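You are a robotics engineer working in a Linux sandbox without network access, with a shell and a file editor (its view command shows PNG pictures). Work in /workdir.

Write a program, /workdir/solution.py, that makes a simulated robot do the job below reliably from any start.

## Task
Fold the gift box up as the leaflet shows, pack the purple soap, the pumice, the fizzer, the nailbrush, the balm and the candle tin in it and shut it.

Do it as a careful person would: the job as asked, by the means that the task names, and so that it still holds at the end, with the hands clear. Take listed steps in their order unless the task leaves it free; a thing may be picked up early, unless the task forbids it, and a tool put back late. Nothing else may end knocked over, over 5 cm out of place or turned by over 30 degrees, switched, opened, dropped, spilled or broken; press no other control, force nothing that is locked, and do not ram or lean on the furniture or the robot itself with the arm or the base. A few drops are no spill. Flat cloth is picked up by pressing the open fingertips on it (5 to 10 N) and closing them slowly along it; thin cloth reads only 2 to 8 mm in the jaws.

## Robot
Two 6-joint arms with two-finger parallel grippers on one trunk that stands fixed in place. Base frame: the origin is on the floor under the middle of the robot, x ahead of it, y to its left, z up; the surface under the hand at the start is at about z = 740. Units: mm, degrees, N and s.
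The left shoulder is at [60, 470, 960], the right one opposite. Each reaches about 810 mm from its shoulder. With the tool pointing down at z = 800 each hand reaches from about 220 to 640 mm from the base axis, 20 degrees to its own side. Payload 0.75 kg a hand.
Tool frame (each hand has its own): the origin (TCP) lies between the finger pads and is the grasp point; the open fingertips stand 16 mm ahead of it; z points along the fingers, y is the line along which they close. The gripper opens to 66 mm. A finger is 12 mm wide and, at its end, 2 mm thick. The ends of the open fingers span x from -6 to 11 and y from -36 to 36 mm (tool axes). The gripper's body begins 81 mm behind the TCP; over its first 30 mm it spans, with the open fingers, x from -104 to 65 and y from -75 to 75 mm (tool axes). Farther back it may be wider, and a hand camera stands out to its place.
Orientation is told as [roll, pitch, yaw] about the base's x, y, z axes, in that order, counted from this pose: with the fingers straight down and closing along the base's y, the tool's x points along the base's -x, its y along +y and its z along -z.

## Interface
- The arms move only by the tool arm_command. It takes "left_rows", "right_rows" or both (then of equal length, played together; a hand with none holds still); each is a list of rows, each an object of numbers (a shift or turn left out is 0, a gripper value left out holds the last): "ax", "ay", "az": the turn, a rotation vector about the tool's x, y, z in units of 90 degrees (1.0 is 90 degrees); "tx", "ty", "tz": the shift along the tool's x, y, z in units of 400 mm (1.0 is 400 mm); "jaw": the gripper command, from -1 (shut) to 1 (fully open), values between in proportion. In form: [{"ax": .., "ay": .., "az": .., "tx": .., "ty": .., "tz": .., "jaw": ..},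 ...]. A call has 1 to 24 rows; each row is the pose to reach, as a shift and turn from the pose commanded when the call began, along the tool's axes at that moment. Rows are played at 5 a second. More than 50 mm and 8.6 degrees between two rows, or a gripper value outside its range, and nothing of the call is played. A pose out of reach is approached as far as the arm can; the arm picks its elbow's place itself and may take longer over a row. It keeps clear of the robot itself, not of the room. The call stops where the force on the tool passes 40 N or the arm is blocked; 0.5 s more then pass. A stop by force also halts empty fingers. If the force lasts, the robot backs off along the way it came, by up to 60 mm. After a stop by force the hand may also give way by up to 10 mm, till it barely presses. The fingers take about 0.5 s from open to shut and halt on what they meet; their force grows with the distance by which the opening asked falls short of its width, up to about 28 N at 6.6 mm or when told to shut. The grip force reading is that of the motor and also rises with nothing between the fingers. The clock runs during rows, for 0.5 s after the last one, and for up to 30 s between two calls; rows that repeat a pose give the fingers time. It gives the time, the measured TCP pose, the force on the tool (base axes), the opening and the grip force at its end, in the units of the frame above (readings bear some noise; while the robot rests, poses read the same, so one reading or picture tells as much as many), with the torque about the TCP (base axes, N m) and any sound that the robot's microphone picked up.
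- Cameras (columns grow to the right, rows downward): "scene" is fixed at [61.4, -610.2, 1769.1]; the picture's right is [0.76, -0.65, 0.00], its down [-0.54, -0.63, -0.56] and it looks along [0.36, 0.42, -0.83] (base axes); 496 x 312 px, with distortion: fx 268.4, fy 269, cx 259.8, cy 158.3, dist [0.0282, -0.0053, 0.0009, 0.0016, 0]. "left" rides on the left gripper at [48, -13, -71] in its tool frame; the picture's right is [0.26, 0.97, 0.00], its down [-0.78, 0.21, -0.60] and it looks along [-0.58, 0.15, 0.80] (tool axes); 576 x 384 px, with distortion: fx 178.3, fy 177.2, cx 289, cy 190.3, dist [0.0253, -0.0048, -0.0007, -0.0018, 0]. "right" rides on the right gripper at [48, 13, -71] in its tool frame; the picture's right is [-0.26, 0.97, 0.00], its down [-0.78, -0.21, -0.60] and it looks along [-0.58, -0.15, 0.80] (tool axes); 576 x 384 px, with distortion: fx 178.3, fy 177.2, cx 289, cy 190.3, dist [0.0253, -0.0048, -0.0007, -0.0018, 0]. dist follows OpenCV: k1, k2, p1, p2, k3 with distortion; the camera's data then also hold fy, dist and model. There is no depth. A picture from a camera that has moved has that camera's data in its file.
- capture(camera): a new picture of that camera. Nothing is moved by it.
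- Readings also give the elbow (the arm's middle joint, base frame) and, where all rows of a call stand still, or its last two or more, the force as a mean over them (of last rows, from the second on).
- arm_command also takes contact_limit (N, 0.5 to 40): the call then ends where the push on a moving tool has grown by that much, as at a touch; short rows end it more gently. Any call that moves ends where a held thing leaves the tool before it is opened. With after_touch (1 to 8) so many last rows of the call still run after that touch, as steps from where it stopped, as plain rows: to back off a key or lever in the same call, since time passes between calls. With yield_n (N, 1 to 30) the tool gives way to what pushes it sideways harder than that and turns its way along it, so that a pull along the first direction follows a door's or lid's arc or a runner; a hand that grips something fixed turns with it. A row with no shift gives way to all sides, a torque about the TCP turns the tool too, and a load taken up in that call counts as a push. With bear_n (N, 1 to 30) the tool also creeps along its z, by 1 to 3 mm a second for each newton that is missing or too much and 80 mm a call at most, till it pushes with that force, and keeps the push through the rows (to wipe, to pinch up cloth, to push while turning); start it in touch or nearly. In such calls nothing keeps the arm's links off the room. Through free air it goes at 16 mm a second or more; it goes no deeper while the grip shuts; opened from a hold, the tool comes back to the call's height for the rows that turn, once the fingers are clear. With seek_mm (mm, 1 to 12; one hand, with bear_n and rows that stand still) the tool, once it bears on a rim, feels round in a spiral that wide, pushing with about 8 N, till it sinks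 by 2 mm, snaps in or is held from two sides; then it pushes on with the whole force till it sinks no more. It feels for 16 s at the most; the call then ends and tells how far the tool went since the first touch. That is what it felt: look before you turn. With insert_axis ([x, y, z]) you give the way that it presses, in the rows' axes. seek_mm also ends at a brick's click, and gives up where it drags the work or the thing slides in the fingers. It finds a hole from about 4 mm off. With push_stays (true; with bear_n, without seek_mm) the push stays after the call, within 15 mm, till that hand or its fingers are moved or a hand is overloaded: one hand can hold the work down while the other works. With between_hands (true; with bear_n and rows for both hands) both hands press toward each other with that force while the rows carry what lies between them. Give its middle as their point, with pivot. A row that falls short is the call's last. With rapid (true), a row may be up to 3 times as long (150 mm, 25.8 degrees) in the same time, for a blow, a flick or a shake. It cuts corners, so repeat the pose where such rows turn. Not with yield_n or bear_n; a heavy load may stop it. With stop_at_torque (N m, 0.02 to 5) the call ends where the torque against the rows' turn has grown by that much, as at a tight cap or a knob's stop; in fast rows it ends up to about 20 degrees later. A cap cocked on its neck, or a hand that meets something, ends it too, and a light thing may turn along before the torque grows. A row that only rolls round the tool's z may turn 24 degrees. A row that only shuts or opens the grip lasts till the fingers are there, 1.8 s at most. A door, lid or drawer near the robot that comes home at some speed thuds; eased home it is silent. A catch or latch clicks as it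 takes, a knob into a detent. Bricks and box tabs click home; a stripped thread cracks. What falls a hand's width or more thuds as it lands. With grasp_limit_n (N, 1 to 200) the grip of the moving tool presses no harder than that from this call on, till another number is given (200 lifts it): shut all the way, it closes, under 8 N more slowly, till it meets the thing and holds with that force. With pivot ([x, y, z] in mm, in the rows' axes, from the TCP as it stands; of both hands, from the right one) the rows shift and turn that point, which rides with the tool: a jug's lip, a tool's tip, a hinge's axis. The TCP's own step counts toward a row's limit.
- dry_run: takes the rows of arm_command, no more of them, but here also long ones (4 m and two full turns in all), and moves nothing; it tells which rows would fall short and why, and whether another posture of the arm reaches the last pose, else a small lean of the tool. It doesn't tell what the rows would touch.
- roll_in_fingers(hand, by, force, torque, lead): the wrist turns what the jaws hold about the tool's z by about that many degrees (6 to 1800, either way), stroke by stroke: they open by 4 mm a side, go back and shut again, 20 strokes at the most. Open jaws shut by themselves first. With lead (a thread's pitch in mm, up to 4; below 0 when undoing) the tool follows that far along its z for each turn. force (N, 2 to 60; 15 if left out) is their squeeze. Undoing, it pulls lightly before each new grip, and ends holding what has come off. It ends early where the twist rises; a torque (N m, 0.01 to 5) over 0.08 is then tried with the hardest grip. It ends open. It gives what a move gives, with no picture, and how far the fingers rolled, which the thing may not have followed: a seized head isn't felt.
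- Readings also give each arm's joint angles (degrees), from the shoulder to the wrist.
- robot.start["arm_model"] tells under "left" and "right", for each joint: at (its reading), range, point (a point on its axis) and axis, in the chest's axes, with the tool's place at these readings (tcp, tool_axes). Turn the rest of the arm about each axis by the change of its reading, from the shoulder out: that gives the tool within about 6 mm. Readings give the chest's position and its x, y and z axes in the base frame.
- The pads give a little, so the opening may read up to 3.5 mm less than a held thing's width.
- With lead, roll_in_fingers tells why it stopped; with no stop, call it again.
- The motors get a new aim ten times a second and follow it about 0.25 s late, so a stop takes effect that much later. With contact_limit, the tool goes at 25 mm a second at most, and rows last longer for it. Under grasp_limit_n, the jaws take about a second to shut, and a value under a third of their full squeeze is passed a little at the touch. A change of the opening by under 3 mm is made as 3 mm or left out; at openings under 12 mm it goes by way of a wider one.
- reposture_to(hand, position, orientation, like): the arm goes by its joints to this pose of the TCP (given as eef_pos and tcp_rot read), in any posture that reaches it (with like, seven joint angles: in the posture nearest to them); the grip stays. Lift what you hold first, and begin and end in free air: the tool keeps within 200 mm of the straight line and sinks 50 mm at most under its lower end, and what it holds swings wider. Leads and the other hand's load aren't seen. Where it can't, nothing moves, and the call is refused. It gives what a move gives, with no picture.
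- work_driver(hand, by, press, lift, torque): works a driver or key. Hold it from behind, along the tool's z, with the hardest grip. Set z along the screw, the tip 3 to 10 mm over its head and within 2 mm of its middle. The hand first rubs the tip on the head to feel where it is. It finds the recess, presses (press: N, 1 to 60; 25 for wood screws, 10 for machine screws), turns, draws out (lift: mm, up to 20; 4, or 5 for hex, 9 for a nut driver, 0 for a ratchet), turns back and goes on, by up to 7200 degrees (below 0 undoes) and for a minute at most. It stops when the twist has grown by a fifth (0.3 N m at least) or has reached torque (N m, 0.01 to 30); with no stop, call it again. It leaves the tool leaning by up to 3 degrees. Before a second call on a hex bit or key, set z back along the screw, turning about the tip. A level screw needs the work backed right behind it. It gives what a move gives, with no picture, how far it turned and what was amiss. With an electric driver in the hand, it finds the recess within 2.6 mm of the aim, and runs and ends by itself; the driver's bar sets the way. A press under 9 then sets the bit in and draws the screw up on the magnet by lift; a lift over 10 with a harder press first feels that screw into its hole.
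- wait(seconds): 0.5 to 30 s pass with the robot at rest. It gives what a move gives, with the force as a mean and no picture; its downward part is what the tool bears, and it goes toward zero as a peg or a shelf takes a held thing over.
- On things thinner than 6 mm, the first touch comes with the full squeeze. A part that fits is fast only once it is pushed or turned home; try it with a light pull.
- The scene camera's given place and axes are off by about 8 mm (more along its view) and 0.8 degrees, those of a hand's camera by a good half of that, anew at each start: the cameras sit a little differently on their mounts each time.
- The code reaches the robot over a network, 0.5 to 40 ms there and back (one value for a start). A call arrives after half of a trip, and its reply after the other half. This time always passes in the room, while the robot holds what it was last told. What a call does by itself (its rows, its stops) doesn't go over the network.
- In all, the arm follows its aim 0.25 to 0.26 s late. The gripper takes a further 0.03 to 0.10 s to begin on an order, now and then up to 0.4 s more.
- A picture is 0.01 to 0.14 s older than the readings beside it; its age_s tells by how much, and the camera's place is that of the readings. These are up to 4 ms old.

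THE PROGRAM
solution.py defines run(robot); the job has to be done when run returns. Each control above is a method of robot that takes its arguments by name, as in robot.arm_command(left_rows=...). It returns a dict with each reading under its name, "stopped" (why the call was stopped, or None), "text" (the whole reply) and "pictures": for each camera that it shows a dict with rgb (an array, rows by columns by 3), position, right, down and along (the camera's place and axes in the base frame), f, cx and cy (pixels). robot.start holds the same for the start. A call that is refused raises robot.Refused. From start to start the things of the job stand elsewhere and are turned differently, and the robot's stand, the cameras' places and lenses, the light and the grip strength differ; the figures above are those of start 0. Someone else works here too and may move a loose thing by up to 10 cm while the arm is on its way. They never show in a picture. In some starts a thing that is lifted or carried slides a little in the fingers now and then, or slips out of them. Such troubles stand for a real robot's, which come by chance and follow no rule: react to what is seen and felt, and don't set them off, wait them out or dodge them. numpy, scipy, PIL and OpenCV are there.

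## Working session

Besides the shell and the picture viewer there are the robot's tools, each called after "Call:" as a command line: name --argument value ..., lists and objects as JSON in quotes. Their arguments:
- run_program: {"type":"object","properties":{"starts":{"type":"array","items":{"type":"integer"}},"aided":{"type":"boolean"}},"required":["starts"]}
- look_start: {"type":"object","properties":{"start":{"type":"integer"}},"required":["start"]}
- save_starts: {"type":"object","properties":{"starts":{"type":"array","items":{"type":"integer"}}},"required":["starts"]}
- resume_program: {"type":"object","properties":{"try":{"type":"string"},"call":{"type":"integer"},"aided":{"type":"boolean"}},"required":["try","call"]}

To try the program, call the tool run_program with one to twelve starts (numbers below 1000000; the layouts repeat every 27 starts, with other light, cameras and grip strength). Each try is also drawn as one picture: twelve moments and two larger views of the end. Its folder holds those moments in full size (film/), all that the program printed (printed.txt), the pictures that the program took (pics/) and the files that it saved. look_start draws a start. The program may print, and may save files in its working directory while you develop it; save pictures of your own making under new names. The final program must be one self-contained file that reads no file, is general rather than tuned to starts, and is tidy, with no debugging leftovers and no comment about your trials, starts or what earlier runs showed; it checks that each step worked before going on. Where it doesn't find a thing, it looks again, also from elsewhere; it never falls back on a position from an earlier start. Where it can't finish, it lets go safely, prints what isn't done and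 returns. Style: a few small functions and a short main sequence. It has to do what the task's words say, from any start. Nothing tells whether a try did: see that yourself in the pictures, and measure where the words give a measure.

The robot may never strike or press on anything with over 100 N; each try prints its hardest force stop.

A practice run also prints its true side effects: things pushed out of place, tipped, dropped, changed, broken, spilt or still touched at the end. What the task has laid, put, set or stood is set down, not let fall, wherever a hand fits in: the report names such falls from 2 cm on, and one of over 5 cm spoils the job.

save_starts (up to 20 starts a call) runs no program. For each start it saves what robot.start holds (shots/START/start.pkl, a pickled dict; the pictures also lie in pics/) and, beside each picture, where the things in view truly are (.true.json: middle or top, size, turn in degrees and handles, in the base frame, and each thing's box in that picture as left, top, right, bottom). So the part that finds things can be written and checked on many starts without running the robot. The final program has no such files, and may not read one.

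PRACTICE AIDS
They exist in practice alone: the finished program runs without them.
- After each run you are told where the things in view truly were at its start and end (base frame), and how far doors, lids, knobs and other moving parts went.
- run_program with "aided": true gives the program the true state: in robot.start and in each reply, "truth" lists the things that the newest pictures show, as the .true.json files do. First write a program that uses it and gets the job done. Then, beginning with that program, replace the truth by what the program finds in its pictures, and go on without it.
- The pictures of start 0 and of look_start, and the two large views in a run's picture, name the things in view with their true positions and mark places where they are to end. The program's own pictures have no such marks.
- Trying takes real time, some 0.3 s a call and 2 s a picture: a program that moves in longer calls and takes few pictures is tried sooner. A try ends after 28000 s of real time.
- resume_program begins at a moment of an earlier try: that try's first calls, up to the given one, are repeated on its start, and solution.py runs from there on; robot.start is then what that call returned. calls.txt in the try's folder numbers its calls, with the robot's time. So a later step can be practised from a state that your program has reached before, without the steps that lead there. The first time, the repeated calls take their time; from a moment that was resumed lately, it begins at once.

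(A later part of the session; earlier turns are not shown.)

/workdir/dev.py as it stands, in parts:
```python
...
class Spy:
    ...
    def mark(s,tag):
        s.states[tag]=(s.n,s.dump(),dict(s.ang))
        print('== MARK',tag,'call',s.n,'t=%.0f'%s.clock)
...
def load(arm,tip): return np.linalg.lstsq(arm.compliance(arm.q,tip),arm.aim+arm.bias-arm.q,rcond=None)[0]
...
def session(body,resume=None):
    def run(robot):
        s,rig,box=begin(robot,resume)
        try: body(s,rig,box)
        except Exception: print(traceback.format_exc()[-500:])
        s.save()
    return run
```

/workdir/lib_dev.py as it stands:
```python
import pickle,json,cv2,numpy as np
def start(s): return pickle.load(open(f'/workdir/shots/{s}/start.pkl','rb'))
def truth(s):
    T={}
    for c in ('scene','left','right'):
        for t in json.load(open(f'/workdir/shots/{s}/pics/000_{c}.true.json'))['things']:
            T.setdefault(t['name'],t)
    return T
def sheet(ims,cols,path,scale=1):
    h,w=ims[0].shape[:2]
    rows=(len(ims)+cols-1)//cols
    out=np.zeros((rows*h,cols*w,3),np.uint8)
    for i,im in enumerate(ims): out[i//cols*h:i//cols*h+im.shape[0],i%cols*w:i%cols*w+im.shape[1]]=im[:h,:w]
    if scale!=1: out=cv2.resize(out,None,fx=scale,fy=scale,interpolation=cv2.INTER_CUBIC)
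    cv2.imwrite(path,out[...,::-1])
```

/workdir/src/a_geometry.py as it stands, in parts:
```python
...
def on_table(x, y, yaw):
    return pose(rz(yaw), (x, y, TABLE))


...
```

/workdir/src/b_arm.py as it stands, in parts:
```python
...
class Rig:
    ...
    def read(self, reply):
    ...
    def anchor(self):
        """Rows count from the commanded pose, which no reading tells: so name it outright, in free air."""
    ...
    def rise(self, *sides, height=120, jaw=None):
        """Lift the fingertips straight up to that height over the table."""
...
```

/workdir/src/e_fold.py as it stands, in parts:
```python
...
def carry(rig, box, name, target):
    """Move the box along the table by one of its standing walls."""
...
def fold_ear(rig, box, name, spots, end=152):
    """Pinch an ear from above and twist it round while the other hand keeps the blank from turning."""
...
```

```bash
cd /workdir; cat src/c_box.py src/e_fold.py dev.py fake.py solution.py
```

```text
# ---------------------------------------------------------------- the box

# Box frame: x across the blank, y toward the lid, z up; the origin is under the middle of the floor.
# A panel has a parent, the middle of its crease, the heading away from that crease, and its outline when flat.
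CARD = 3.0


def both_halves(half):
    return half + [(-x, y) for x, y in half[::-1]]


PANELS = {
    "floor": (None, (0, 0), 0, both_halves([(86.5, -91.5), (86.5, 91.5)])),
    "front": ("floor", (0, -91.5), -90, both_halves([(89, -142.5), (86.5, -91.5)])),
    "rim": ("front", (0, -142.5), -90, both_halves([(84.6, -149.4), (84.6, -142.5)])),
    "inner": ("rim", (0, -149.4), -90, both_halves(
        [(31, -199.3), (32, -202.3), (65, -202.3), (66, -199.3), (83, -199.3), (84.6, -149.4)])),
    "back": ("floor", (0, 91.5), 90, both_halves([(86.5, 91.5), (88, 142.5)])),
    "lid": ("back", (0, 142.5), 90, both_halves([(82, 142.5), (82, 315.6)])),
    "flap": ("lid", (0, 315.6), 90, both_halves([(77, 315.6), (66, 358)])),
}
for mark, s in (("+", 1), ("-", -1)):
    WING = [(82, 148.5), (100, 155.5), (110, 167), (118, 180), (124.5, 195), (124.5, 293), (82, 310)]
    EAR = [(90, 88.3), (135.7, 88.3), (135.7, 128), (127, 146.3), (90, 146.3)]
    PANELS["side" + mark] = ("floor", (86.5 * s, 0), 90 - 90 * s,
                             [(x * s, y) for x, y in [(86.5, -88.3), (137.7, -88.3), (137.7, 88.3), (86.5, 88.3)]])
    PANELS["wing" + mark] = ("lid", (82 * s, 245), 90 - 90 * s, [(x * s, y) for x, y in WING])
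    PANELS["back ear" + mark] = ("side" + mark, (113 * s, 88.3), 90, [(x * s, y) for x, y in EAR])
    PANELS["front ear" + mark] = ("side" + mark, (113 * s, -88.3), -90, [(x * s, -y) for x, y in EAR])


def flat_crease(name):
    """A frame on the crease of the flat blank, with x away from the crease."""
    return pose(rz(PANELS[name][2]), (*PANELS[name][1], CARD / 2))


def panel_width(name):
    return tf(inv(flat_crease(name)), [(x, y, 0) for x, y in PANELS[name][3]])[:, 0].max()


class Box:
    """Where the box lies and how far each crease is bent."""

    def __init__(self, place):
        self.place = place
        self.angle = dict.fromkeys(PANELS, 0.0)

    def altered(self, angles=(), place=None):
        other = Box(self.place if place is None else place)
        other.angle = {**self.angle, **dict(angles)}
        return other

    def panel(self, name):
        """Carries a point of the flat blank to where it is now."""
        if name == "floor":
            return self.place
        return self.crease(name) @ pose(ry(-self.angle[name])) @ inv(flat_crease(name))

    def crease(self, name):
        return self.panel(PANELS[name][0]) @ flat_crease(name)

    def point(self, x, y, z):
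        return tf(self.place, (x, y, z))

    def yaw(self):
        return heading(self.place[:3, 0])


# ---------------------------------------------------------------- folding

TILTS, FLIPS = (-24, -12, 0, 12, 24), (1, -1)


def on_arc(radius, angle, behind=CARD / 2):
    """In a crease's frame, a point just behind a panel that stands at this angle."""
    return ry(-angle) @ [radius, 0, -behind]


def across(box, name, point, along, lean, tilt, flip, tip, skew=0):
    """The pose of a hand set across a crease, with a fingertip at a point of the crease's frame."""
    crease = box.crease(name)
    return tool_at(tf(crease, np.add(point, [0, along, 0])), straddling(heading(-crease[:3, 0]) + skew, lean, tilt, flip), tip)


def pinching(box, name, radius, along, tilt, flip, lead=0):
    """The pose of a hand that holds a panel by its faces; untilted, the fingers point at the crease."""
    F = box.crease(name) @ pose(ry(-box.angle[name]))
    R = F[:3, :3] @ ry(-lead) @ np.array([[0, 0, -1], [-1, 0, 0], [0, 1, 0]]) @ ry(tilt) @ rz(90 - 90 * flip)
    return tool_at(tf(F, (radius, along, 0)), R)


def lever(rig, box, name, alongs):
    """Prise a flat panel off the table: one finger stands inside its crease, the other lifts its edge."""
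    width = panel_width(name) - 3 * (name == "inner")

    def grip(lean, way):
        return across(box, name, (-6, 0, 0), way[0], lean, *way[1:], fingertip(-way[2], width + 6))

    side, way = choose(rig, lambda side: [
        ([grip(lean, way) for lean in (-3, 20, 40)], 0.4 * abs(way[1]) + 0.05 * abs(way[0]), OPEN, 8, way)
        for way in itertools.product(alongs, TILTS, FLIPS)])
    arm, tip = rig.arms[side], fingertip(-way[2], width + 6)
    rig.travel(jaw={side: OPEN}, **{side: raised(grip(0, way), 120)})
    rig.follow(side, [raised(grip(0, way), 50)], 25)
    for _ in range(6):
        look(rig, box, side)
        print("   ", name, "set %.1f" % box.angle[name])
        if box.angle[name] > 9:
            return
        level = rig.land(side, grip(-3.5, way), tip, 19, min(OPEN, width + 14))
        rig.follow(side, [(raised(grip(a, way), level), down(19)) for a in np.linspace(-3, -1, 5)], 12, tip, width - 14, 13)
        force, lean = down(19) - 5 * box.crease(name)[:3, 0], 0
        while lean < 40 and arm.width > width - 8:
            rig.follow(side, [(raised(grip(a, way), level), force) for a in lean + np.linspace(0, 10, 8)], 12, tip)
            lean += 10
        rig.follow(side, [raised(grip(lean - 8, way), level + 3), raised(grip(0, way), 50)], 12, tip, OPEN, 200)
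    raise Trouble("the %s would not come up" % name)


def fold(rig, box, name, alongs, lean=52, hold=3):
    """Take a prised-up panel by its faces, so that it stands up between the fingers, and lean it over."""
    width = panel_width(name) - 3 * (name == "inner")
    depth = np.clip(width * np.sin(np.radians(box.angle[name])), 0, 22)
    rest = width - depth

    def gripping(angle, way):
        gap = min(depth / np.tan(np.radians(angle)), width * np.cos(np.radians(angle)))
        return across(box, name, on_arc(width, angle, 0) - [0, 0, depth], way[0], 0, *way[1:], fingertip(way[2], gap + CARD))

    def leaning(lean, way):
        return across(box, name, on_arc(rest, 90 + lean - np.clip(lean, 0, 6), 0), way[0], lean, *way[1:], fingertip())

    side, way = choose(rig, lambda side: [
        ([gripping(20, way), leaning(0, way), leaning(lean, way)], 0.4 * abs(way[1]) + 0.05 * abs(way[0]), OPEN, -20, way)
        for way in itertools.product(alongs, TILTS, FLIPS)])
    arm, tip = rig.arms[side], fingertip(-way[2], OPEN)
    start = lambda: across(box, name, on_arc(width, box.angle[name], 0) + [10, 0, -depth], way[0], 0, *way[1:], fingertip(way[2], OPEN))
    rig.travel(jaw={side: OPEN}, **{side: raised(start(), 120)})
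    rig.follow(side, [raised(start(), 50)], 25)
    look(rig, box, side)
    angle = box.angle[name]
    if angle < 25:
        level = rig.land(side, start(), tip, 10, OPEN)
    else:
        level = 0
        rig.follow(side, [start()])
    rig.follow(side, [(raised(gripping(angle, way), level), down(8))] * 2, tip=tip, jaw=0, limit=15)
    rig.wait(0.5)
    peek(rig, side); tell(rig, "shut", side, fingertip(), box.crease(name))
    for angles in np.split(np.linspace(angle + 2, 90, 15), 3):
        rig.follow(side, [(raised(gripping(a, way), level), down(5)) for a in angles], 2.5)
        peek(rig, side); tell(rig, "rise", side, fingertip(), box.crease(name))
    rig.follow(side, [(raised(leaning(a, way), level), down(2)) for a in np.linspace(0, lean, 6)], limit=200)
    rig.wait(hold)
    peek(rig, side); tell(rig, "leant", side, fingertip(), box.crease(name))
    rig.follow(side, [raised(leaning(a, way), level) for a in np.linspace(lean, -5, 6)])
    rig.follow(side, [leaning(-5, way)], jaw=40)
    rig.follow(side, [raised(leaning(-5, way), 50)])
    look(rig, box, side)
    tell(rig, "done")


def take_places(rig, box, options, spots, jaw, floor=50, press=20):
    """One hand comes to press the card down at one of the spots, the other over the start of its work."""
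    def holds(hand):
        return [([tool_at(box.point(*spot, CARD), R)], cost, 0, floor, (spot, R))
                for spot in spots for R, cost in natural_turns(hand, box.point(*spot, 0))]

    side, (start, way), (spot, R) = choose_pair(rig, options, holds)
    holder, hold = OTHER[side], tool_at(box.point(*spot, CARD / 2), R)
    lift = TABLE + 120 - min(tf(T, fingertip())[2] for T in (start, hold))
    rig.travel(jaw={side: jaw, holder: 0}, **{side: raised(start, lift), holder: raised(hold, lift)})
    rig.move(**{side: rig.arms[side].line([raised(start, 50)], 25), holder: rig.arms[holder].line([raised(hold, 50)], 25)})
    rig.land(holder, hold, fingertip(), press)
    look(rig, box, side)
    print("   ", side, way if not hasattr(way, "shape") else "", spot)
    return side, way


def let_go(rig, box, side):
    rig.follow(OTHER[side], [rig.arms[OTHER[side]].goal()])
    rig.rise()
    look(rig, box, side)
    tell(rig, "done")


def carry(rig, box, name, target):
    """Move the box along the table by one of its standing walls."""
    def grips(way):
        return [pinching(box.altered(place=between(box.place, target, f)), name, 30, *way) for f in np.linspace(0, 1, 5)]

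    side, way = choose(rig, lambda side: [(grips(way)[::2], 0.4 * abs(way[1]) + 0.1 * abs(way[0]), 40, 60, way)
                                          for way in itertools.product((-45, 0, 45), (-36, *TILTS, 36), FLIPS)])
    rig.travel(jaw={side: 40}, **{side: raised(grips(way)[0], 90)})
    rig.follow(side, [raised(grips(way)[0], 45)], 25)
    look(rig, box, side)
    path = grips(way)
    rig.follow(side, path[:1])
    rig.follow(side, path[:1], jaw=0, limit=200)
    rig.follow(side, [raised(T, 2) for T in path] + path[-1:])
    rig.follow(side, path[-1:], jaw=30)
    rig.follow(side, [raised(path[-1], 50)])
    box.place = target
    look(rig, box, side)
    tell(rig, "carried")


def fold_ear(rig, box, name, spots, end=152):
    """Pinch an ear from above and twist it round while the other hand keeps the blank from turning."""
    wall, up = PANELS[name][0], np.sign(box.crease(name)[2, 1])

    def grip(angle, flip, stand=87):
        return pinching(box.altered({name: angle, wall: stand}), name, 44, 6 * up, UPTILT * up, flip, 3 * (angle > box.angle[name]))

    def options(hand):
        paths = {flip: [grip(a, flip) for a in np.linspace(box.angle[name], end, 6)] for flip in FLIPS}
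        return [(poses, 0, 10, 60, (poses[0], flip)) for flip, poses in paths.items()
                if abs(np.diff([ik(hand, T)[5] for T in poses])).max() < 90]

    side, flip = take_places(rig, box, options, spots, 36, 60, 12)
    start = box.angle[name]
    rig.follow(side, [grip(start, flip, box.angle[wall])])
    rig.follow(side, [grip(start, flip, box.angle[wall])], jaw=0)
    for angles in np.split(np.linspace(start, end, 12), 2):
        rig.follow(side, [grip(a, flip) for a in angles])
        peek(rig, side)
        tell(rig, "ear", side, fingertip(), box.crease(name))
    rig.wait(4)
    rig.follow(side, [grip(a, flip) for a in np.linspace(end, 88, 6)])
    rig.follow(side, [grip(88, flip)], jaw=24)
    let_go(rig, box, side)
UPTILT = 90
"""dev harness: loads src/*.py into one namespace, logs, gives truth"""
import glob,pickle,sys,time,copy,traceback
import numpy as np
np.set_printoptions(precision=1,suppress=True,linewidth=190)
def note(*a): print('    .',*a)
for f in sorted(glob.glob('/workdir/src/*.py')): exec(compile(open(f).read(),f,'exec'))
NAMES={'front wall':'front','wall top':'rim','inner wall':'inner','back wall':'back','lid':'lid','lid flap':'flap'}
for a,m in (('left','-'),('right','+')):
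    NAMES.update({a+' side':'side'+m,a+' lid wing':'wing'+m,a+' back ear':'back ear'+m,a+' front ear':'front ear'+m})
class Spy:
    """wraps robot: counts calls, keeps truth, states and pictures"""
    def __init__(s,robot):
        s._r=robot;s.start=robot.start;s.Refused=getattr(robot,'Refused',Exception);s.n=0;s.states={};s.log=[];s.things={};s.ang={};s.fresh=set();s.keep={};s.trace=[];s.clock=0;s.take(robot.start)
    def take(s,r):
        if 'clock' in r: s.clock=r['clock']
        if r.get('truth'):
            s.fresh=set()
            for t in r['truth']:
                n=t['name'].replace('gift box ','');s.things[n]=t
                if n in NAMES: s.ang[NAMES[n]]=t['now'];s.fresh.add(NAMES[n])
        for l in r.get('text','').split('\n'):
            if 'sound' in l.lower() or 'heard' in l.lower() or 'click' in l.lower(): print('    !',s.n,l)
    def __getattr__(s,name):
        def call(**kw):
            s.states[s.n]=s.dump()
            r=getattr(s._r,name)(**kw);s.n+=1;s.take(r)
            if 'clock' in r: s.trace.append((s.n,name,[k[:-5] for k in kw if k.endswith('_rows')],s.states[s.n-1],{k:v for k,v in r.items() if k not in('pictures','truth')},dict(s.ang),s.things.get('gift box')))
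            if name=='capture':
                rig=s.keep['rig'];c=kw['camera']
                s.log.append(dict(cam=c,pic=r['pictures'][c],call=s.n,tag='',read={k:v for k,v in rig.reply.items() if k not in('pictures','truth')},truth=r.get('truth'),ang=dict(s.ang),fresh=set(s.fresh),things=dict(s.things),state=s.states[s.n-1]))
            return r
        return call
    def dump(s): return pickle.dumps({k:({a:dict(x.__dict__) for a,x in v.arms.items()} if k=='rig' else getattr(v,'__dict__',v)) for k,v in s.keep.items()})
    def mark(s,tag):
        s.states[tag]=(s.n,s.dump(),dict(s.ang))
        print('== MARK',tag,'call',s.n,'t=%.0f'%s.clock)
    def resume(s,run,tag):
        st=pickle.load(open('/workdir/runs/%s/states.pkl'%run,'rb'));s.n,b,ang=st[tag];s.ang={**ang,**s.ang};d=pickle.loads(b)
        s.states={k:v for k,v in st.items() if isinstance(k,str) and v[0]<=s.n}
        for a,x in d.pop('rig').items(): s.keep['rig'].arms[a].__dict__.update(x)
        for k,v in d.items():
            if hasattr(s.keep.get(k),'__dict__'): s.keep[k].__dict__.update(v)
            else: s.keep[k]=v
    def save(s):
        pickle.dump({k:v for k,v in s.states.items() if isinstance(k,str)},open('states.pkl','wb'));pickle.dump(s.log,open('log.pkl','wb'));pickle.dump(s.trace,open('trace.pkl','wb'))
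def calib0(rig):
    L,R=rig.arms['left'],rig.arms['right']
    L.offset=np.array([.2,.2,-.6,-.6,-.1,-2]);L.flex=np.array([0,0,.2,-.3,-.2,0]);R.offset=np.array([-1.5,-.1,-.9,4.2,-.4,-1.8]);R.flex=np.array([0,0,.5,-.3,.1,0])
def true_box(rig,box):
    s=rig.robot
    if 'gift box' in s.things: b=s.things['gift box'];box.place=on_table(*b['centre'][:2],b['yaw'])
    box.angle.update(s.ang)
def load(arm,tip): return np.linalg.lstsq(arm.compliance(arm.q,tip),arm.aim+arm.bias-arm.q,rcond=None)[0]
def tell(rig,tag,side=None,tip=None,frame=None):
    s=rig.robot;b=s.things.get('gift box',{})
    o='%d %s %s %s%s '%(s.n,tag,b.get('centre',[0,0])[:2],b.get('yaw'),' tilt%s'%b['tilt'] if b.get('tilt') else '')+' '.join('%s=%.0f'%(k.replace('front ear','fe').replace('back ear','be').replace('side','s'),v) for k,v in s.ang.items() if abs(v)>.6 and k in s.fresh)
    if side:
        a=rig.arms[side];F=frame if frame is not None else np.eye(4)
        o+=' | p%s e%s L%s F%.0f w%.1f'%(tf(inv(F)@a.now(),tip).round(0),F[:3,:3].T@(tf(a.now(),tip)-tf(a.goal(),tip)),F[:3,:3].T@load(a,tip),np.linalg.norm(rig.reply[rig.name[side]+'_ft_force']),a.width)
    print(o)
def peek(rig,side): rig.robot.capture(camera=rig.name[side])
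def look(rig,box,side): peek(rig,side);true_box(rig,box)
def begin(robot,resume=None):
    s=Spy(robot);rig=Rig(s);box=Box(np.eye(4));s.keep.update(rig=rig,box=box);calib0(rig)
    if resume: s.resume(*resume);rig.read(s.start)
    true_box(rig,box);return s,rig,box
def session(body,resume=None):
    def run(robot):
        s,rig,box=begin(robot,resume)
        try: body(s,rig,box)
        except Exception: print(traceback.format_exc()[-500:])
        s.save()
    return run
"""offline run of solution.py on a robot that goes where it is told"""
import os,sys;os.makedirs('/tmp/fk',exist_ok=True);os.chdir('/tmp/fk');sys.path.insert(0,'/workdir')
from lib_dev import start,truth
src=open('/workdir/solution.py').read();exec(src)
class Fake:
    class Refused(Exception): pass
    def __init__(s,n):
        s.start=dict(start(n));s.start['truth']=list(truth(n).values());s.T={k:pose(Rotation.from_euler('xyz',s.start[k+'_tcp_rot'],degrees=True).as_matrix()@DOWN,s.start[k+'_eef_pos']) for k in SIGN};s.w={k:66 for k in SIGN};s.t=0;s.n=0
    def rep(s):
        r=dict(clock=s.t,stopped=None,text='',pictures=s.start['pictures'])
        for k,T in s.T.items(): r.update({k+'_eef_pos':T[:3,3],k+'_tcp_rot':Rotation.from_matrix(T[:3,:3]@DOWN).as_euler('xyz',degrees=True),k+'_joint angles':np.insert(ik(k,T),2,0),k+'_width':s.w[k],k+'_finger_force':0,k+'_ft_force':ZERO})
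        return r
    def arm_command(s,**kw):
        s.n+=1;T0=dict(s.T);n=max(len(kw.get(k+'_rows',[])) for k in SIGN);s.t+=n*.2+.5
        for i in range(n):
            for k in SIGN:
                if k+'_rows' not in kw: continue
                r=kw[k+'_rows'][i];T=T0[k]@twist(np.array([r[a] for a in('tx','ty','tz','ax','ay','az')])*np.repeat([400,90],3));d=untwist(inv(s.T[k])@T)
                if np.linalg.norm(d[:3])>50 or np.linalg.norm(d[3:])>8.6: print('LONG ROW',s.n,i,k,d)
                s.T[k]=T;s.w[k]=(r['jaw']+1)*33
                P=tf(T,hand_points(s.w[k]))
                if np.maximum(P[:,0]-178,P[:,2]-835).min()<0: print('ROBOT',s.n,i,k)
                if np.minimum(P[:,0]-670,250-abs(P[:,1])).max()>0: print('LEAFLET',s.n,i,k)
            g=cKDTree(tf(s.T['left'],hand_points(s.w['left']))).query(tf(s.T['right'],hand_points(s.w['right'])))[0].min()
            if g<18: print('GAP',s.n,i,round(g))
        return s.rep()
    def reposture_to(s,hand,position,orientation,like): s.n+=1;s.t+=1;s.T[hand]=pose(Rotation.from_euler('xyz',orientation,degrees=True).as_matrix()@DOWN,position);return s.rep()
    def wait(s,seconds): s.t+=seconds;s.n+=1;return s.rep()
    def capture(s,camera): s.n+=1;return s.rep()
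def tell(*a,**k): pass
def true_box(rig,box):
    b=rig.robot.things["gift box"]
    if box.place[2,3]==0: box.place=on_table(*b["centre"][:2],b["yaw"])
t0=time.time();f=Fake(int(sys.argv[1]) if len(sys.argv)>1 else 0);run(f);print('robot time',f.t,'cpu',time.time()-t0)
exec(open('/workdir/dev.py').read())
def body(s,rig,box):
  fold(rig,box,'inner',(-20,0,20),52,3);s.mark('innerup')
  for name,spots in (('front ear+',[(0,120),(0,60)]),('front ear-',[(0,120),(0,60)]),('back ear+',[(0,-60),(0,-20),(-30,200)]),('back ear-',[(0,-60),(0,-20),(30,200)])):
    fold_ear(rig,box,name,spots);s.mark(name)
run=session(body,('043_start0','side-up'))
```

```bash
cd /workdir; ls runs/044_start0 runs/043_start0 runs/043_start0/film; tail -30 runs/044_start0/printed.txt; cat vw.py tr.py lib_dev.py; ls start0/pics
```

```text
runs/043_start0:
calls.txt
film
film.png
log.pkl
pics
printed.txt
solution.py
states.pkl
trace.pkl

runs/043_start0/film:
00_181s.png
01_192s.png
02_192s.png
03_203s.png
04_214s.png
05_214s.png
06_228s.png
07_228s.png
08_242s.png
09_259s.png
10_259s.png
11_265s.png

runs/044_start0:
calls.txt
film
film.png
log.pkl
pics
printed.txt
solution.py
states.pkl
trace.pkl
181 rise [386.0, 12.0] 15.0 inner=38 rim=6 fe-=-1 s+=78 fe+=-1 s-=82 be-=-1 | p[26. -2. 20.] e[-1.  -1.5  0.8] L[-1.7  4.5 -8.7] F2 w17.0
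183 rise [386.0, 11.0] 15.0 inner=50 rim=11 fe-=-1 s+=78 fe+=-1 s-=82 be-=-1 | p[19. -3. 29.] e[ 3.4 -2.7 -3.3] L[-2.4  4.1 -5.6] F3 w9.5
185 rise [386.0, 11.0] 15.0 inner=76 rim=11 fe-=-1 s+=78 fe+=-1 s-=82 be-=-1 | p[ 2. -3. 32.] e[ 3.8 -2.9 -4.3] L[-2.2  3.2 -4.2] F9 w2.4
188 leant [386.0, 9.0] 14.0 inner=128 rim=11 fe-=-1 s+=78 fe+=-1 front=2 s-=82 be-=-1 | p[-25.  -4.  23.] e[-0.5 -3.5 -2.8] L[-1.1  2.8 -1.9] F8 w2.0
192 done [388.0, 13.0] 15.0 inner=73 rim=1 fe-=-1 s+=78 fe+=-1 front=1 s-=82 be-=-1
== MARK innerup call 192 t=302
    . right gap inf room 30 25
    right  (0, 120)
201 ear [388.0, 13.0] 15.0 tilt1 inner=73 rim=1 back=1 be+=-1 s+=103 fe+=14 front=-2 be-=-1 | p[32. 23. 22.] e[0.3 1.3 0.7] L[-2.6 -1.4 -2. ] F13 w0.0
203 ear [388.0, 13.0] 15.0 inner=73 rim=1 be+=-1 s+=78 fe+=-1 be-=-1 | p[-25.  22.  31.] e[-0.9 -0.1  1.9] L[-2.7 -1.2 -5.1] F10 w0.0
208 done [388.0, 13.0] 15.0 inner=73 rim=1 be+=-1 s+=78 fe+=-1 be-=-1
== MARK front ear+ call 208 t=331
    . right gap inf room 30 25
    right  (0, 120)
216 ear [388.0, 13.0] 15.0 tilt1 inner=73 rim=1 fe-=31 back=1 be+=-1 s-=94 be-=-1 | p[ 33. -23.  19.] e[ 1.2 -0.6 -2.2] L[-4.3  4.2  4.8] F9 w0.0
218 ear [390.0, 15.0] 15.0 inner=73 rim=1 fe-=92 be+=-1 s-=92 be-=-1 | p[  5. -17.  38.] e[28.9  4.5  8.3] L[-18.5  10.4   9.7] F25 w0.0
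223 done [390.0, 15.0] 15.0 inner=73 rim=1 fe-=90 be+=-1 s-=77 be-=-1
== MARK front ear- call 223 t=357
    . left gap 29 room 30 24
    left  (0, -60)
232 ear [390.0, 15.0] 15.0 inner=73 rim=1 fe-=90 be+=6 fe+=-1 s-=77 | p[ 27. -32.  22.] e[-3.9 -9.7  0.7] L[-3.3  8.4 -2.6] F7 w0.0
234 ear [390.0, 15.0] 15.0 inner=73 rim=1 fe-=90 be+=1 s+=78 fe+=-1 s-=77 | p[-25. -31.  26.] e[-0.6 -8.8 -3.1] L[-2.9  6.  -2.9] F10 w0.0
239 done [391.0, 15.0] 15.0 inner=73 rim=1 fe-=90 be+=1 s+=78 fe+=-1 s-=77
== MARK back ear+ call 239 t=391
    . left gap 29 room 30 24
    left  (0, -60)
248 ear [391.0, 16.0] 15.0 inner=73 rim=1 fe-=90 s+=78 fe+=-1 s-=92 be-=35 | p[30. 26. 24.] e[-1.7  3.6  2.6] L[-3.4 -4.9  0.1] F8 w0.0
250 ear [391.0, 16.0] 15.0 inner=73 rim=1 fe-=90 s+=78 fe+=-1 s-=73 be-=142 | p[-27.  27.  29.] e[-2.6  5.4 -0.7] L[-3.2 -5.2 -1.2] F8 w0.0
255 done [391.0, 16.0] 16.0 inner=73 rim=1 fe-=90 s+=78 fe+=-1 s-=72 be-=81
== MARK back ear- call 255 t=425
import sys,glob
from lib_dev import *
run=sorted(glob.glob('runs/*'))[-1] if sys.argv[1]=='-' else glob.glob('runs/%s*'%sys.argv[1])[0]
L=pickle.load(open(run+'/log.pkl','rb'));ix=eval(sys.argv[2]) if len(sys.argv)>2 and sys.argv[2]!='-' else range(len(L));ims=[]
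for i in ix:
    e=L[i];im=e['pic']['rgb'];im=cv2.rotate(im,cv2.ROTATE_180) if e['cam']!='scene' else cv2.resize(im,(576,384))
    im=(255*(im/255.)**.8).astype(np.uint8);cv2.putText(im,'%d %s c%d %s'%(i%len(L),e['cam'],e['call'],e['tag']),(5,378),0,.6,(255,255,0),1);ims.append(im)
sheet(ims,int(sys.argv[3]) if len(sys.argv)>3 else 3,'v/a.png',float(sys.argv[4]) if len(sys.argv)>4 else 0.85)
exec(open('/workdir/dev.py').read())
run=sorted(glob.glob('runs/*'))[-1] if sys.argv[1]=='-' else glob.glob('runs/%s*'%sys.argv[1])[0]
lo,hi=map(int,sys.argv[2:4])
class R: pass
for n,name,sides,st,r,ang,b in pickle.load(open(run+'/trace.pkl','rb')):
    if not lo<=n<=hi: continue
    d=pickle.loads(st);x=R();x.start=r;mir=d.get('mirrored',False);g=Rig(x,mir);B=on_table(*b['centre'][:2],b['yaw']) if b else np.eye(4)
    for k in (sides or SIGN):
        k=g.name[k];a=g.arms[k];q,w=a.q,a.width;a.__dict__.update(d['rig'][k]);a.q=q;t=fingertip()
        print(n,'%.0fs'%r['clock'],k[0],'p',tf(inv(B)@a.now(),t),'e',B[:3,:3].T@(tf(a.now(),t)-tf(a.goal(),t)),'L',B[:3,:3].T@load(a,t),'F',np.round(r[g.name[k]+'_ft_force']),'w',w,'dq',a.aim+a.bias-a.q,r['stopped'] or '')
import pickle,json,cv2,numpy as np
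def start(s): return pickle.load(open(f'/workdir/shots/{s}/start.pkl','rb'))
def truth(s):
    T={}
    for c in ('scene','left','right'):
        for t in json.load(open(f'/workdir/shots/{s}/pics/000_{c}.true.json'))['things']:
            T.setdefault(t['name'],t)
    return T
def sheet(ims,cols,path,scale=1):
    h,w=ims[0].shape[:2]
    rows=(len(ims)+cols-1)//cols
    out=np.zeros((rows*h,cols*w,3),np.uint8)
    for i,im in enumerate(ims): out[i//cols*h:i//cols*h+im.shape[0],i%cols*w:i%cols*w+im.shape[1]]=im[:h,:w]
    if scale!=1: out=cv2.resize(out,None,fx=scale,fy=scale,interpolation=cv2.INTER_CUBIC)
    cv2.imwrite(path,out[...,::-1])
000_left.json
000_left.png
000_right.json
000_right.png
000_scene.json
000_scene.png
```

View /workdir/start0/pics/000_scene.png

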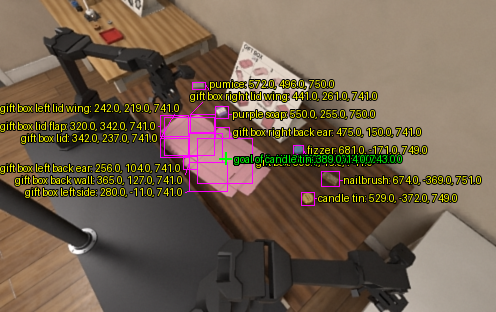

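```bash
cd /workdir; cat > solution.py <<'E'
exec(open('/workdir/dev.py').read())
def body(s,rig,box):
  for name,spots in (('front ear+',[(0,120),(0,60)]),('front ear-',[(0,120),(0,60)]),('back ear+',[(0,-60),(0,-20),(-30,200)]),('back ear-',[(0,-60),(0,-20),(30,200)])):
    try: fold_ear(rig,box,name,spots)
    except Trouble as e: print(name,e);rig.rise();rig.anchor()
    s.mark(name)
run=session(body,('043_start0','side-up'))
E
python3 fake.py | tail -30
```

```text
front ear+ the two hands find no room
== MARK front ear+ call 172 t=3
    . right gap 26 room 30 25
    right 1 (0, 120)
== MARK front ear- call 192 t=44
    . left gap 14 room 30 24
    left -1 (0, -60)
== MARK back ear+ call 212 t=87
    . left gap 14 room 24 24
    left 1 (0, -60)
== MARK back ear- call 232 t=130
robot time 130.40000000000003 cpu 1.2004282474517822
```

```bash
cd /workdir; cat > solution.py <<'E'
exec(open('/workdir/dev.py').read())
def body(s,rig,box):
  carry(rig,box,'side-',on_table(345,0,0));s.mark('carried')
  for name,spots in (('front ear+',[(0,120),(0,60)]),('front ear-',[(0,120),(0,60)]),('back ear+',[(0,-60),(0,-20),(-30,200)]),('back ear-',[(0,-60),(0,-20),(30,200)])):
    try: fold_ear(rig,box,name,spots)
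    except Trouble as e: print(name,e);rig.rise();rig.anchor()
    s.mark(name)
run=session(body,('043_start0','side-up'))
E
python3 fake.py | tail -30
```

```text
    . score [(14, 'left'), (14, 'right')]
== MARK carried call 180 t=16
    . right gap inf room 30 25
    right 1 (0, 120)
== MARK front ear+ call 201 t=58
    . right gap 29 room 25 24
    right 1 (0, 120)
== MARK front ear- call 220 t=95
    . left gap 13 room 30 24
    left -1 (0, -60)
== MARK back ear+ call 240 t=135
    . left gap 1 room 25 24
    left -1 (0, -60)
== MARK back ear- call 259 t=173
robot time 172.6 cpu 1.5471420288085938
```

Call:
resume_program --try "043_start0" --call 169 --aided true

```text
start 0: the program ran to its end; ended at 432 s after 84 calls; force stops 0; side effects: gift box is still touched; gift box left back ear is still touched; picture: runs/045_start0/film.png
truly, at the start (base frame, mm): gift box middle [390.0, 13.0, 741.0], turned 12.0 degrees; purple soap middle [550.0, 255.0, 750.0], turned 81.0 degrees; gift box inside top [389.0, 14.0, 743.0], turned 12.0 degrees; pumice middle [572.0, 496.0, 750.0], turned 145.0 degrees; fizzer middle [681.0, -171.0, 749.0], turned 29.0 degrees; nailbrush middle [674.0, -369.0, 751.0], turned 100.0 degrees; balm middle [423.0, 543.0, 749.0], turned 128.0 degrees; candle tin middle [529.0, -372.0, 749.0], turned -107.0 degrees; gift box left back ear middle [256.0, 104.0, 741.0], turned to 0.0 degrees (shut 90.0, open 0.0); gift box back wall middle [365.0, 127.0, 741.0], turned to -0.0 degrees (shut 90.0, open 0.0); gift box left lid wing middle [242.0, 219.0, 741.0], turned to 0.0 degrees (shut 90.0, open 0.0); gift box left side middle [280.0, -11.0, 741.0], turned to 0.0 degrees (shut 90.0, open 0.0); gift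 box lid middle [342.0, 237.0, 741.0], turned to 0.0 degrees (shut 90.0, open 0.0); gift box right back ear middle [475.0, 150.0, 741.0], turned to 0.0 degrees (shut 90.0, open 0.0); gift box right lid wing middle [441.0, 261.0, 741.0], turned to 0.0 degrees (shut 90.0, open 0.0); gift box lid flap middle [320.0, 342.0, 741.0], turned to 0.0 degrees (shut 90.0, open 0.0)
truly, at the end (base frame, mm): gift box middle [347.0, 0.0, 743.0], turned -1.0 degrees; purple soap middle [550.0, 255.0, 750.0], turned 81.0 degrees; gift box inside top [347.0, 2.0, 744.0], turned -1.0 degrees; pumice middle [572.0, 496.0, 750.0], turned 145.0 degrees; fizzer middle [681.0, -171.0, 749.0], turned 29.0 degrees; nailbrush middle [674.0, -369.0, 751.0], turned 100.0 degrees; balm middle [423.0, 543.0, 749.0], turned 128.0 degrees; candle tin middle [529.0, -372.0, 749.0], turned -107.0 degrees; gift box left back ear middle [277.0, 67.0, 770.0], turned to 141.0 degrees (shut 90.0, open 0.0); gift box front wall middle [345.0, -117.0, 742.0], turned to 0.9 degrees (shut 90.0, open 0.0); gift box left front ear middle [287.0, -88.0, 769.0], turned to 89.1 degrees (shut 90.0, open 0.0); gift box left side middle [259.0, 1.0, 768.0], turned to 87.0 degrees (shut 90.0, open 0.0); gift box right front ear middle [408.0, -89.0, 772.0], turned to 89.4 degrees (shut 90.0, open 0.0); gift box wall top middle [345.0, -146.0, 742.0], turned to -0.6 degrees (shut 90.0, open 0.0); gift box back wall middle [348.0, 118.0, 744.0], turned to -1.2 degrees (shut 90.0, open 0.0); gift box inner wall middle [345.0, -173.0, 749.0], turned to 18.0 degrees (shut 90.0, open 0.0)
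truly, parts that move: gift box left back ear turns from 90 (shut) to 0 (open) degrees: 0 at the start, -1.1 to 141 on the way, 141 at the end; gift box back wall turns from 90 (shut) to 0 (open) degrees: -0 at the start, -1.3 to 0.1 on the way, -1.2 at the end; gift box left lid wing turns from 90 (shut) to 0 (open) degrees: 0 at the start, 0 to 1.2 on the way, 1.1 at the end; gift box left side turns from 90 (shut) to 0 (open) degrees: 0 at the start, 0 to 87.6 on the way, 87 at the end; gift box lid turns from 90 (shut) to 0 (open) degrees: 0 at the start, 0 to 1 on the way, -0 at the end; gift box right back ear turns from 90 (shut) to 0 (open) degrees: 0 at the start, -1 to 156.3 on the way, 90.7 at the end; gift box right lid wing turns from 90 (shut) to 0 (open) degrees: 0 at the start, 0 to 26.5 on the way, 26.4 at the end; gift box lid flap turns from 90 (shut) to 0 (open) degrees: 0 at the start, 0 to 17.5 on the way, 17.5 at the end
    . score [(14, 'left'), (14, 'right')]
180 carried [350.0, 3.0] 0.0 inner=18 rim=-1 fe-=-1 s+=78 fe+=-1 s-=81
== MARK carried call 180 t=282
    . right gap inf room 30 25
    right 1 (0, 120)
193 ear [350.0, 2.0] 0.0 inner=18 be+=-1 s+=86 fe+=71 | p[15.  0. 47.] e[-1.4  1.1  1.5] L[-0.2 -1.2 -1. ] F5 w2.0
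195 ear [348.0, 2.0] 0.0 wing+=26 be+=-1 s+=86 fe+=154 | p[-38.   3.  27.] e[0.7 0.6 1.2] L[-3.3 -2.  -3.4] F9 w2.0
201 done [349.0, 2.0] 0.0 inner=18 be+=-1 s+=79 fe+=90
== MARK front ear+ call 201 t=325
    . right gap 29 room 25 24
    right 1 (0, 120)
212 ear [345.0, 1.0] 0.0 inner=18 fe-=70 be+=-1 fe+=90 | p[17. -2. 43.] e[ 0.5 -0.8 -1.5] L[-1.8  2.3  1.2] F5 w2.0
214 ear [347.0, -1.0] 1.0 lid=1 fe-=153 back=-1 be+=-1 fe+=90 s-=86 | p[-37.  -4.  22.] e[ 1.5 -0.1 -1.9] L[-3.8  2.6  1.8] F8 w2.0
220 done [345.0, 1.0] 0.0 inner=18 fe-=89 back=-1 be+=-1 fe+=90 s-=82
== MARK front ear- call 220 t=364
    . left gap 13 room 30 24
    left -1 (0, -60)
232 ear [345.0, 1.0] 0.0 inner=18 fe-=89 be+=72 fe+=89 s-=82 | p[13. -8. 44.] e[-3.  -8.3 -1.3] L[-0.9  6.4 -2. ] F8 w2.0
234 ear [345.0, 1.0] 0.0 inner=18 fe-=89 be+=155 s+=86 fe+=89 s-=82 | p[-39. -10.  23.] e[ 0.2 -7.4 -2.2] L[-2.9  5.3 -2.8] F10 w2.0
240 done [345.0, 1.0] 0.0 fe-=89 be+=91 s+=79 fe+=89 s-=82
== MARK back ear+ call 240 t=406
    . left gap 1 room 25 24
    left -1 (0, -60)
251 ear [345.0, 1.0] 0.0 inner=18 fe-=89 fe+=89 s-=86 be-=71 | p[13.  7. 43.] e[-2.6  4.4 -0.5] L[-2.  -6.5  1.2] F8 w2.0
back ear- a move fell short
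n occurred:

Traceback (most recent call last):
  File "<string>", line 70, in run
  File "solution.py", line 6, in body
    except Trouble as e: print(name,e);rig.rise();rig.anchor()
                                       ~~~~~~~~^^
  File "/workdir/src/b_arm.py", line 252, in rise
    self.move(jaw=jaw, **paths)
    ~~~~~~~~~^^^^^^^^^^^^^^^^^^
  File "/workdir/src/b_arm.py", line 224, in move
    raise Trouble(self.reply["stopped"] or "a move fell short")
<run_path>.Trouble: a move fell short
```

```bash
cd /workdir; tail -12 runs/045_start0/printed.txt; tail -5 runs/045_start0/calls.txt | cut -c1-600; ls runs/045_start0; python3 - <<'E'
import pickle
try:
    t=pickle.load(open('runs/045_start0/trace.pkl','rb'))
    for e in t[-2:]: print(e[4]['text'])
except Exception as e: print(e)
E
```

```text
Traceback (most recent call last):
  File "<string>", line 70, in run
  File "solution.py", line 6, in body
    except Trouble as e: print(name,e);rig.rise();rig.anchor()
                                       ~~~~~~~~^^
  File "/workdir/src/b_arm.py", line 252, in rise
    self.move(jaw=jaw, **paths)
    ~~~~~~~~~^^^^^^^^^^^^^^^^^^
  File "/workdir/src/b_arm.py", line 224, in move
    raise Trouble(self.reply["stopped"] or "a move fell short")
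<run_path>.Trouble: a move fell short

249 420.9 s arm_command
250 426.2 s arm_command
251 426.2 s capture
252 430.9 s arm_command
253 431.7 s arm_command
calls.txt
film
film.png
log.pkl
pics
printed.txt
solution.py
states.pkl
trace.pkl
clock: 430.9
left_eef_pos: [285.5, 54.0, 796.6]
left_tcp_rot: [2.1, -1.8, -49.0]
left_ft_force: [-5.4, 7.8, 1.4]
left_torque: [0.22, 0.18, 0.01]
left_width: 2.0
left_finger_force: 27.8
left_joint angles: [62.6, 35.7, 0.0, 89.4, -3.1, 53.7, 15.4]
left_elbow: [162.9, 272.0, 1168.9]
left hand out of reach, approached as far as the arm can: row 21 (row 21: the arm would meet the other arm; short by 2.0 mm and 3.0 degrees)
right_eef_pos: [344.0, -62.1, 756.8]
right_tcp_rot: [2.8, 6.5, -46.7]
right_ft_force: [-1.5, -2.2, 19.7]
right_torque: [0.05, 0.08, -0.07]
right_width: 0.0
right_finger_force: 22.1
right_joint angles: [52.8, 42.7, 0.0, 85.5, 8.0, 48.3, 94.5]
right_elbow: [210.2, -272.8, 1139.9]
left joints allow a turn about the tool's z of: [0.0, -160.0]
chest position: [-0.5, 0.2, 959.8]
chest axes: [[1.0, 0.0, 0.0003], [0.0, 1.0, -0.0001], [-0.0003, 0.0001, 1.0]]
clock: 431.7
left_eef_pos: [286.1, 52.8, 798.9]
left_tcp_rot: [2.2, -1.7, -49.0]
left_ft_force: [-4.8, 9.4, -5.2]
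left_torque: [0.06, 0.08, 0.01]
left_width: 2.0
left_finger_force: 27.9
left_joint angles: [62.6, 35.7, 0.0, 88.9, -3.1, 54.3, 15.3]
left_elbow: [162.9, 272.0, 1168.9]
right_eef_pos: [344.7, -63.1, 757.0]
right_tcp_rot: [2.7, 6.6, -46.9]
right_ft_force: [0.0, -1.5, 18.4]
right_torque: [0.09, -0.11, -0.02]
right_width: 0.0
right_finger_force: 21.7
right_joint angles: [52.6, 42.6, 0.0, 85.5, 8.1, 48.4, 94.4]
right_elbow: [209.9, -274.0, 1140.0]
right hand out of reach, approached as far as the arm can: row 1 (row 1: the arm would meet the other arm; short by 9.0 mm and 1.0 degrees)
left joints allow a turn about the tool's z of: [10.0, -160.0]
right joints allow a turn about the tool's z of: [80.0, -270.0]
chest position: [-0.5, 0.2, 959.8]
chest axes: [[1.0, 0.0, 0.0003], [0.0, 1.0, -0.0001], [-0.0003, 0.0001, 1.0]]
```

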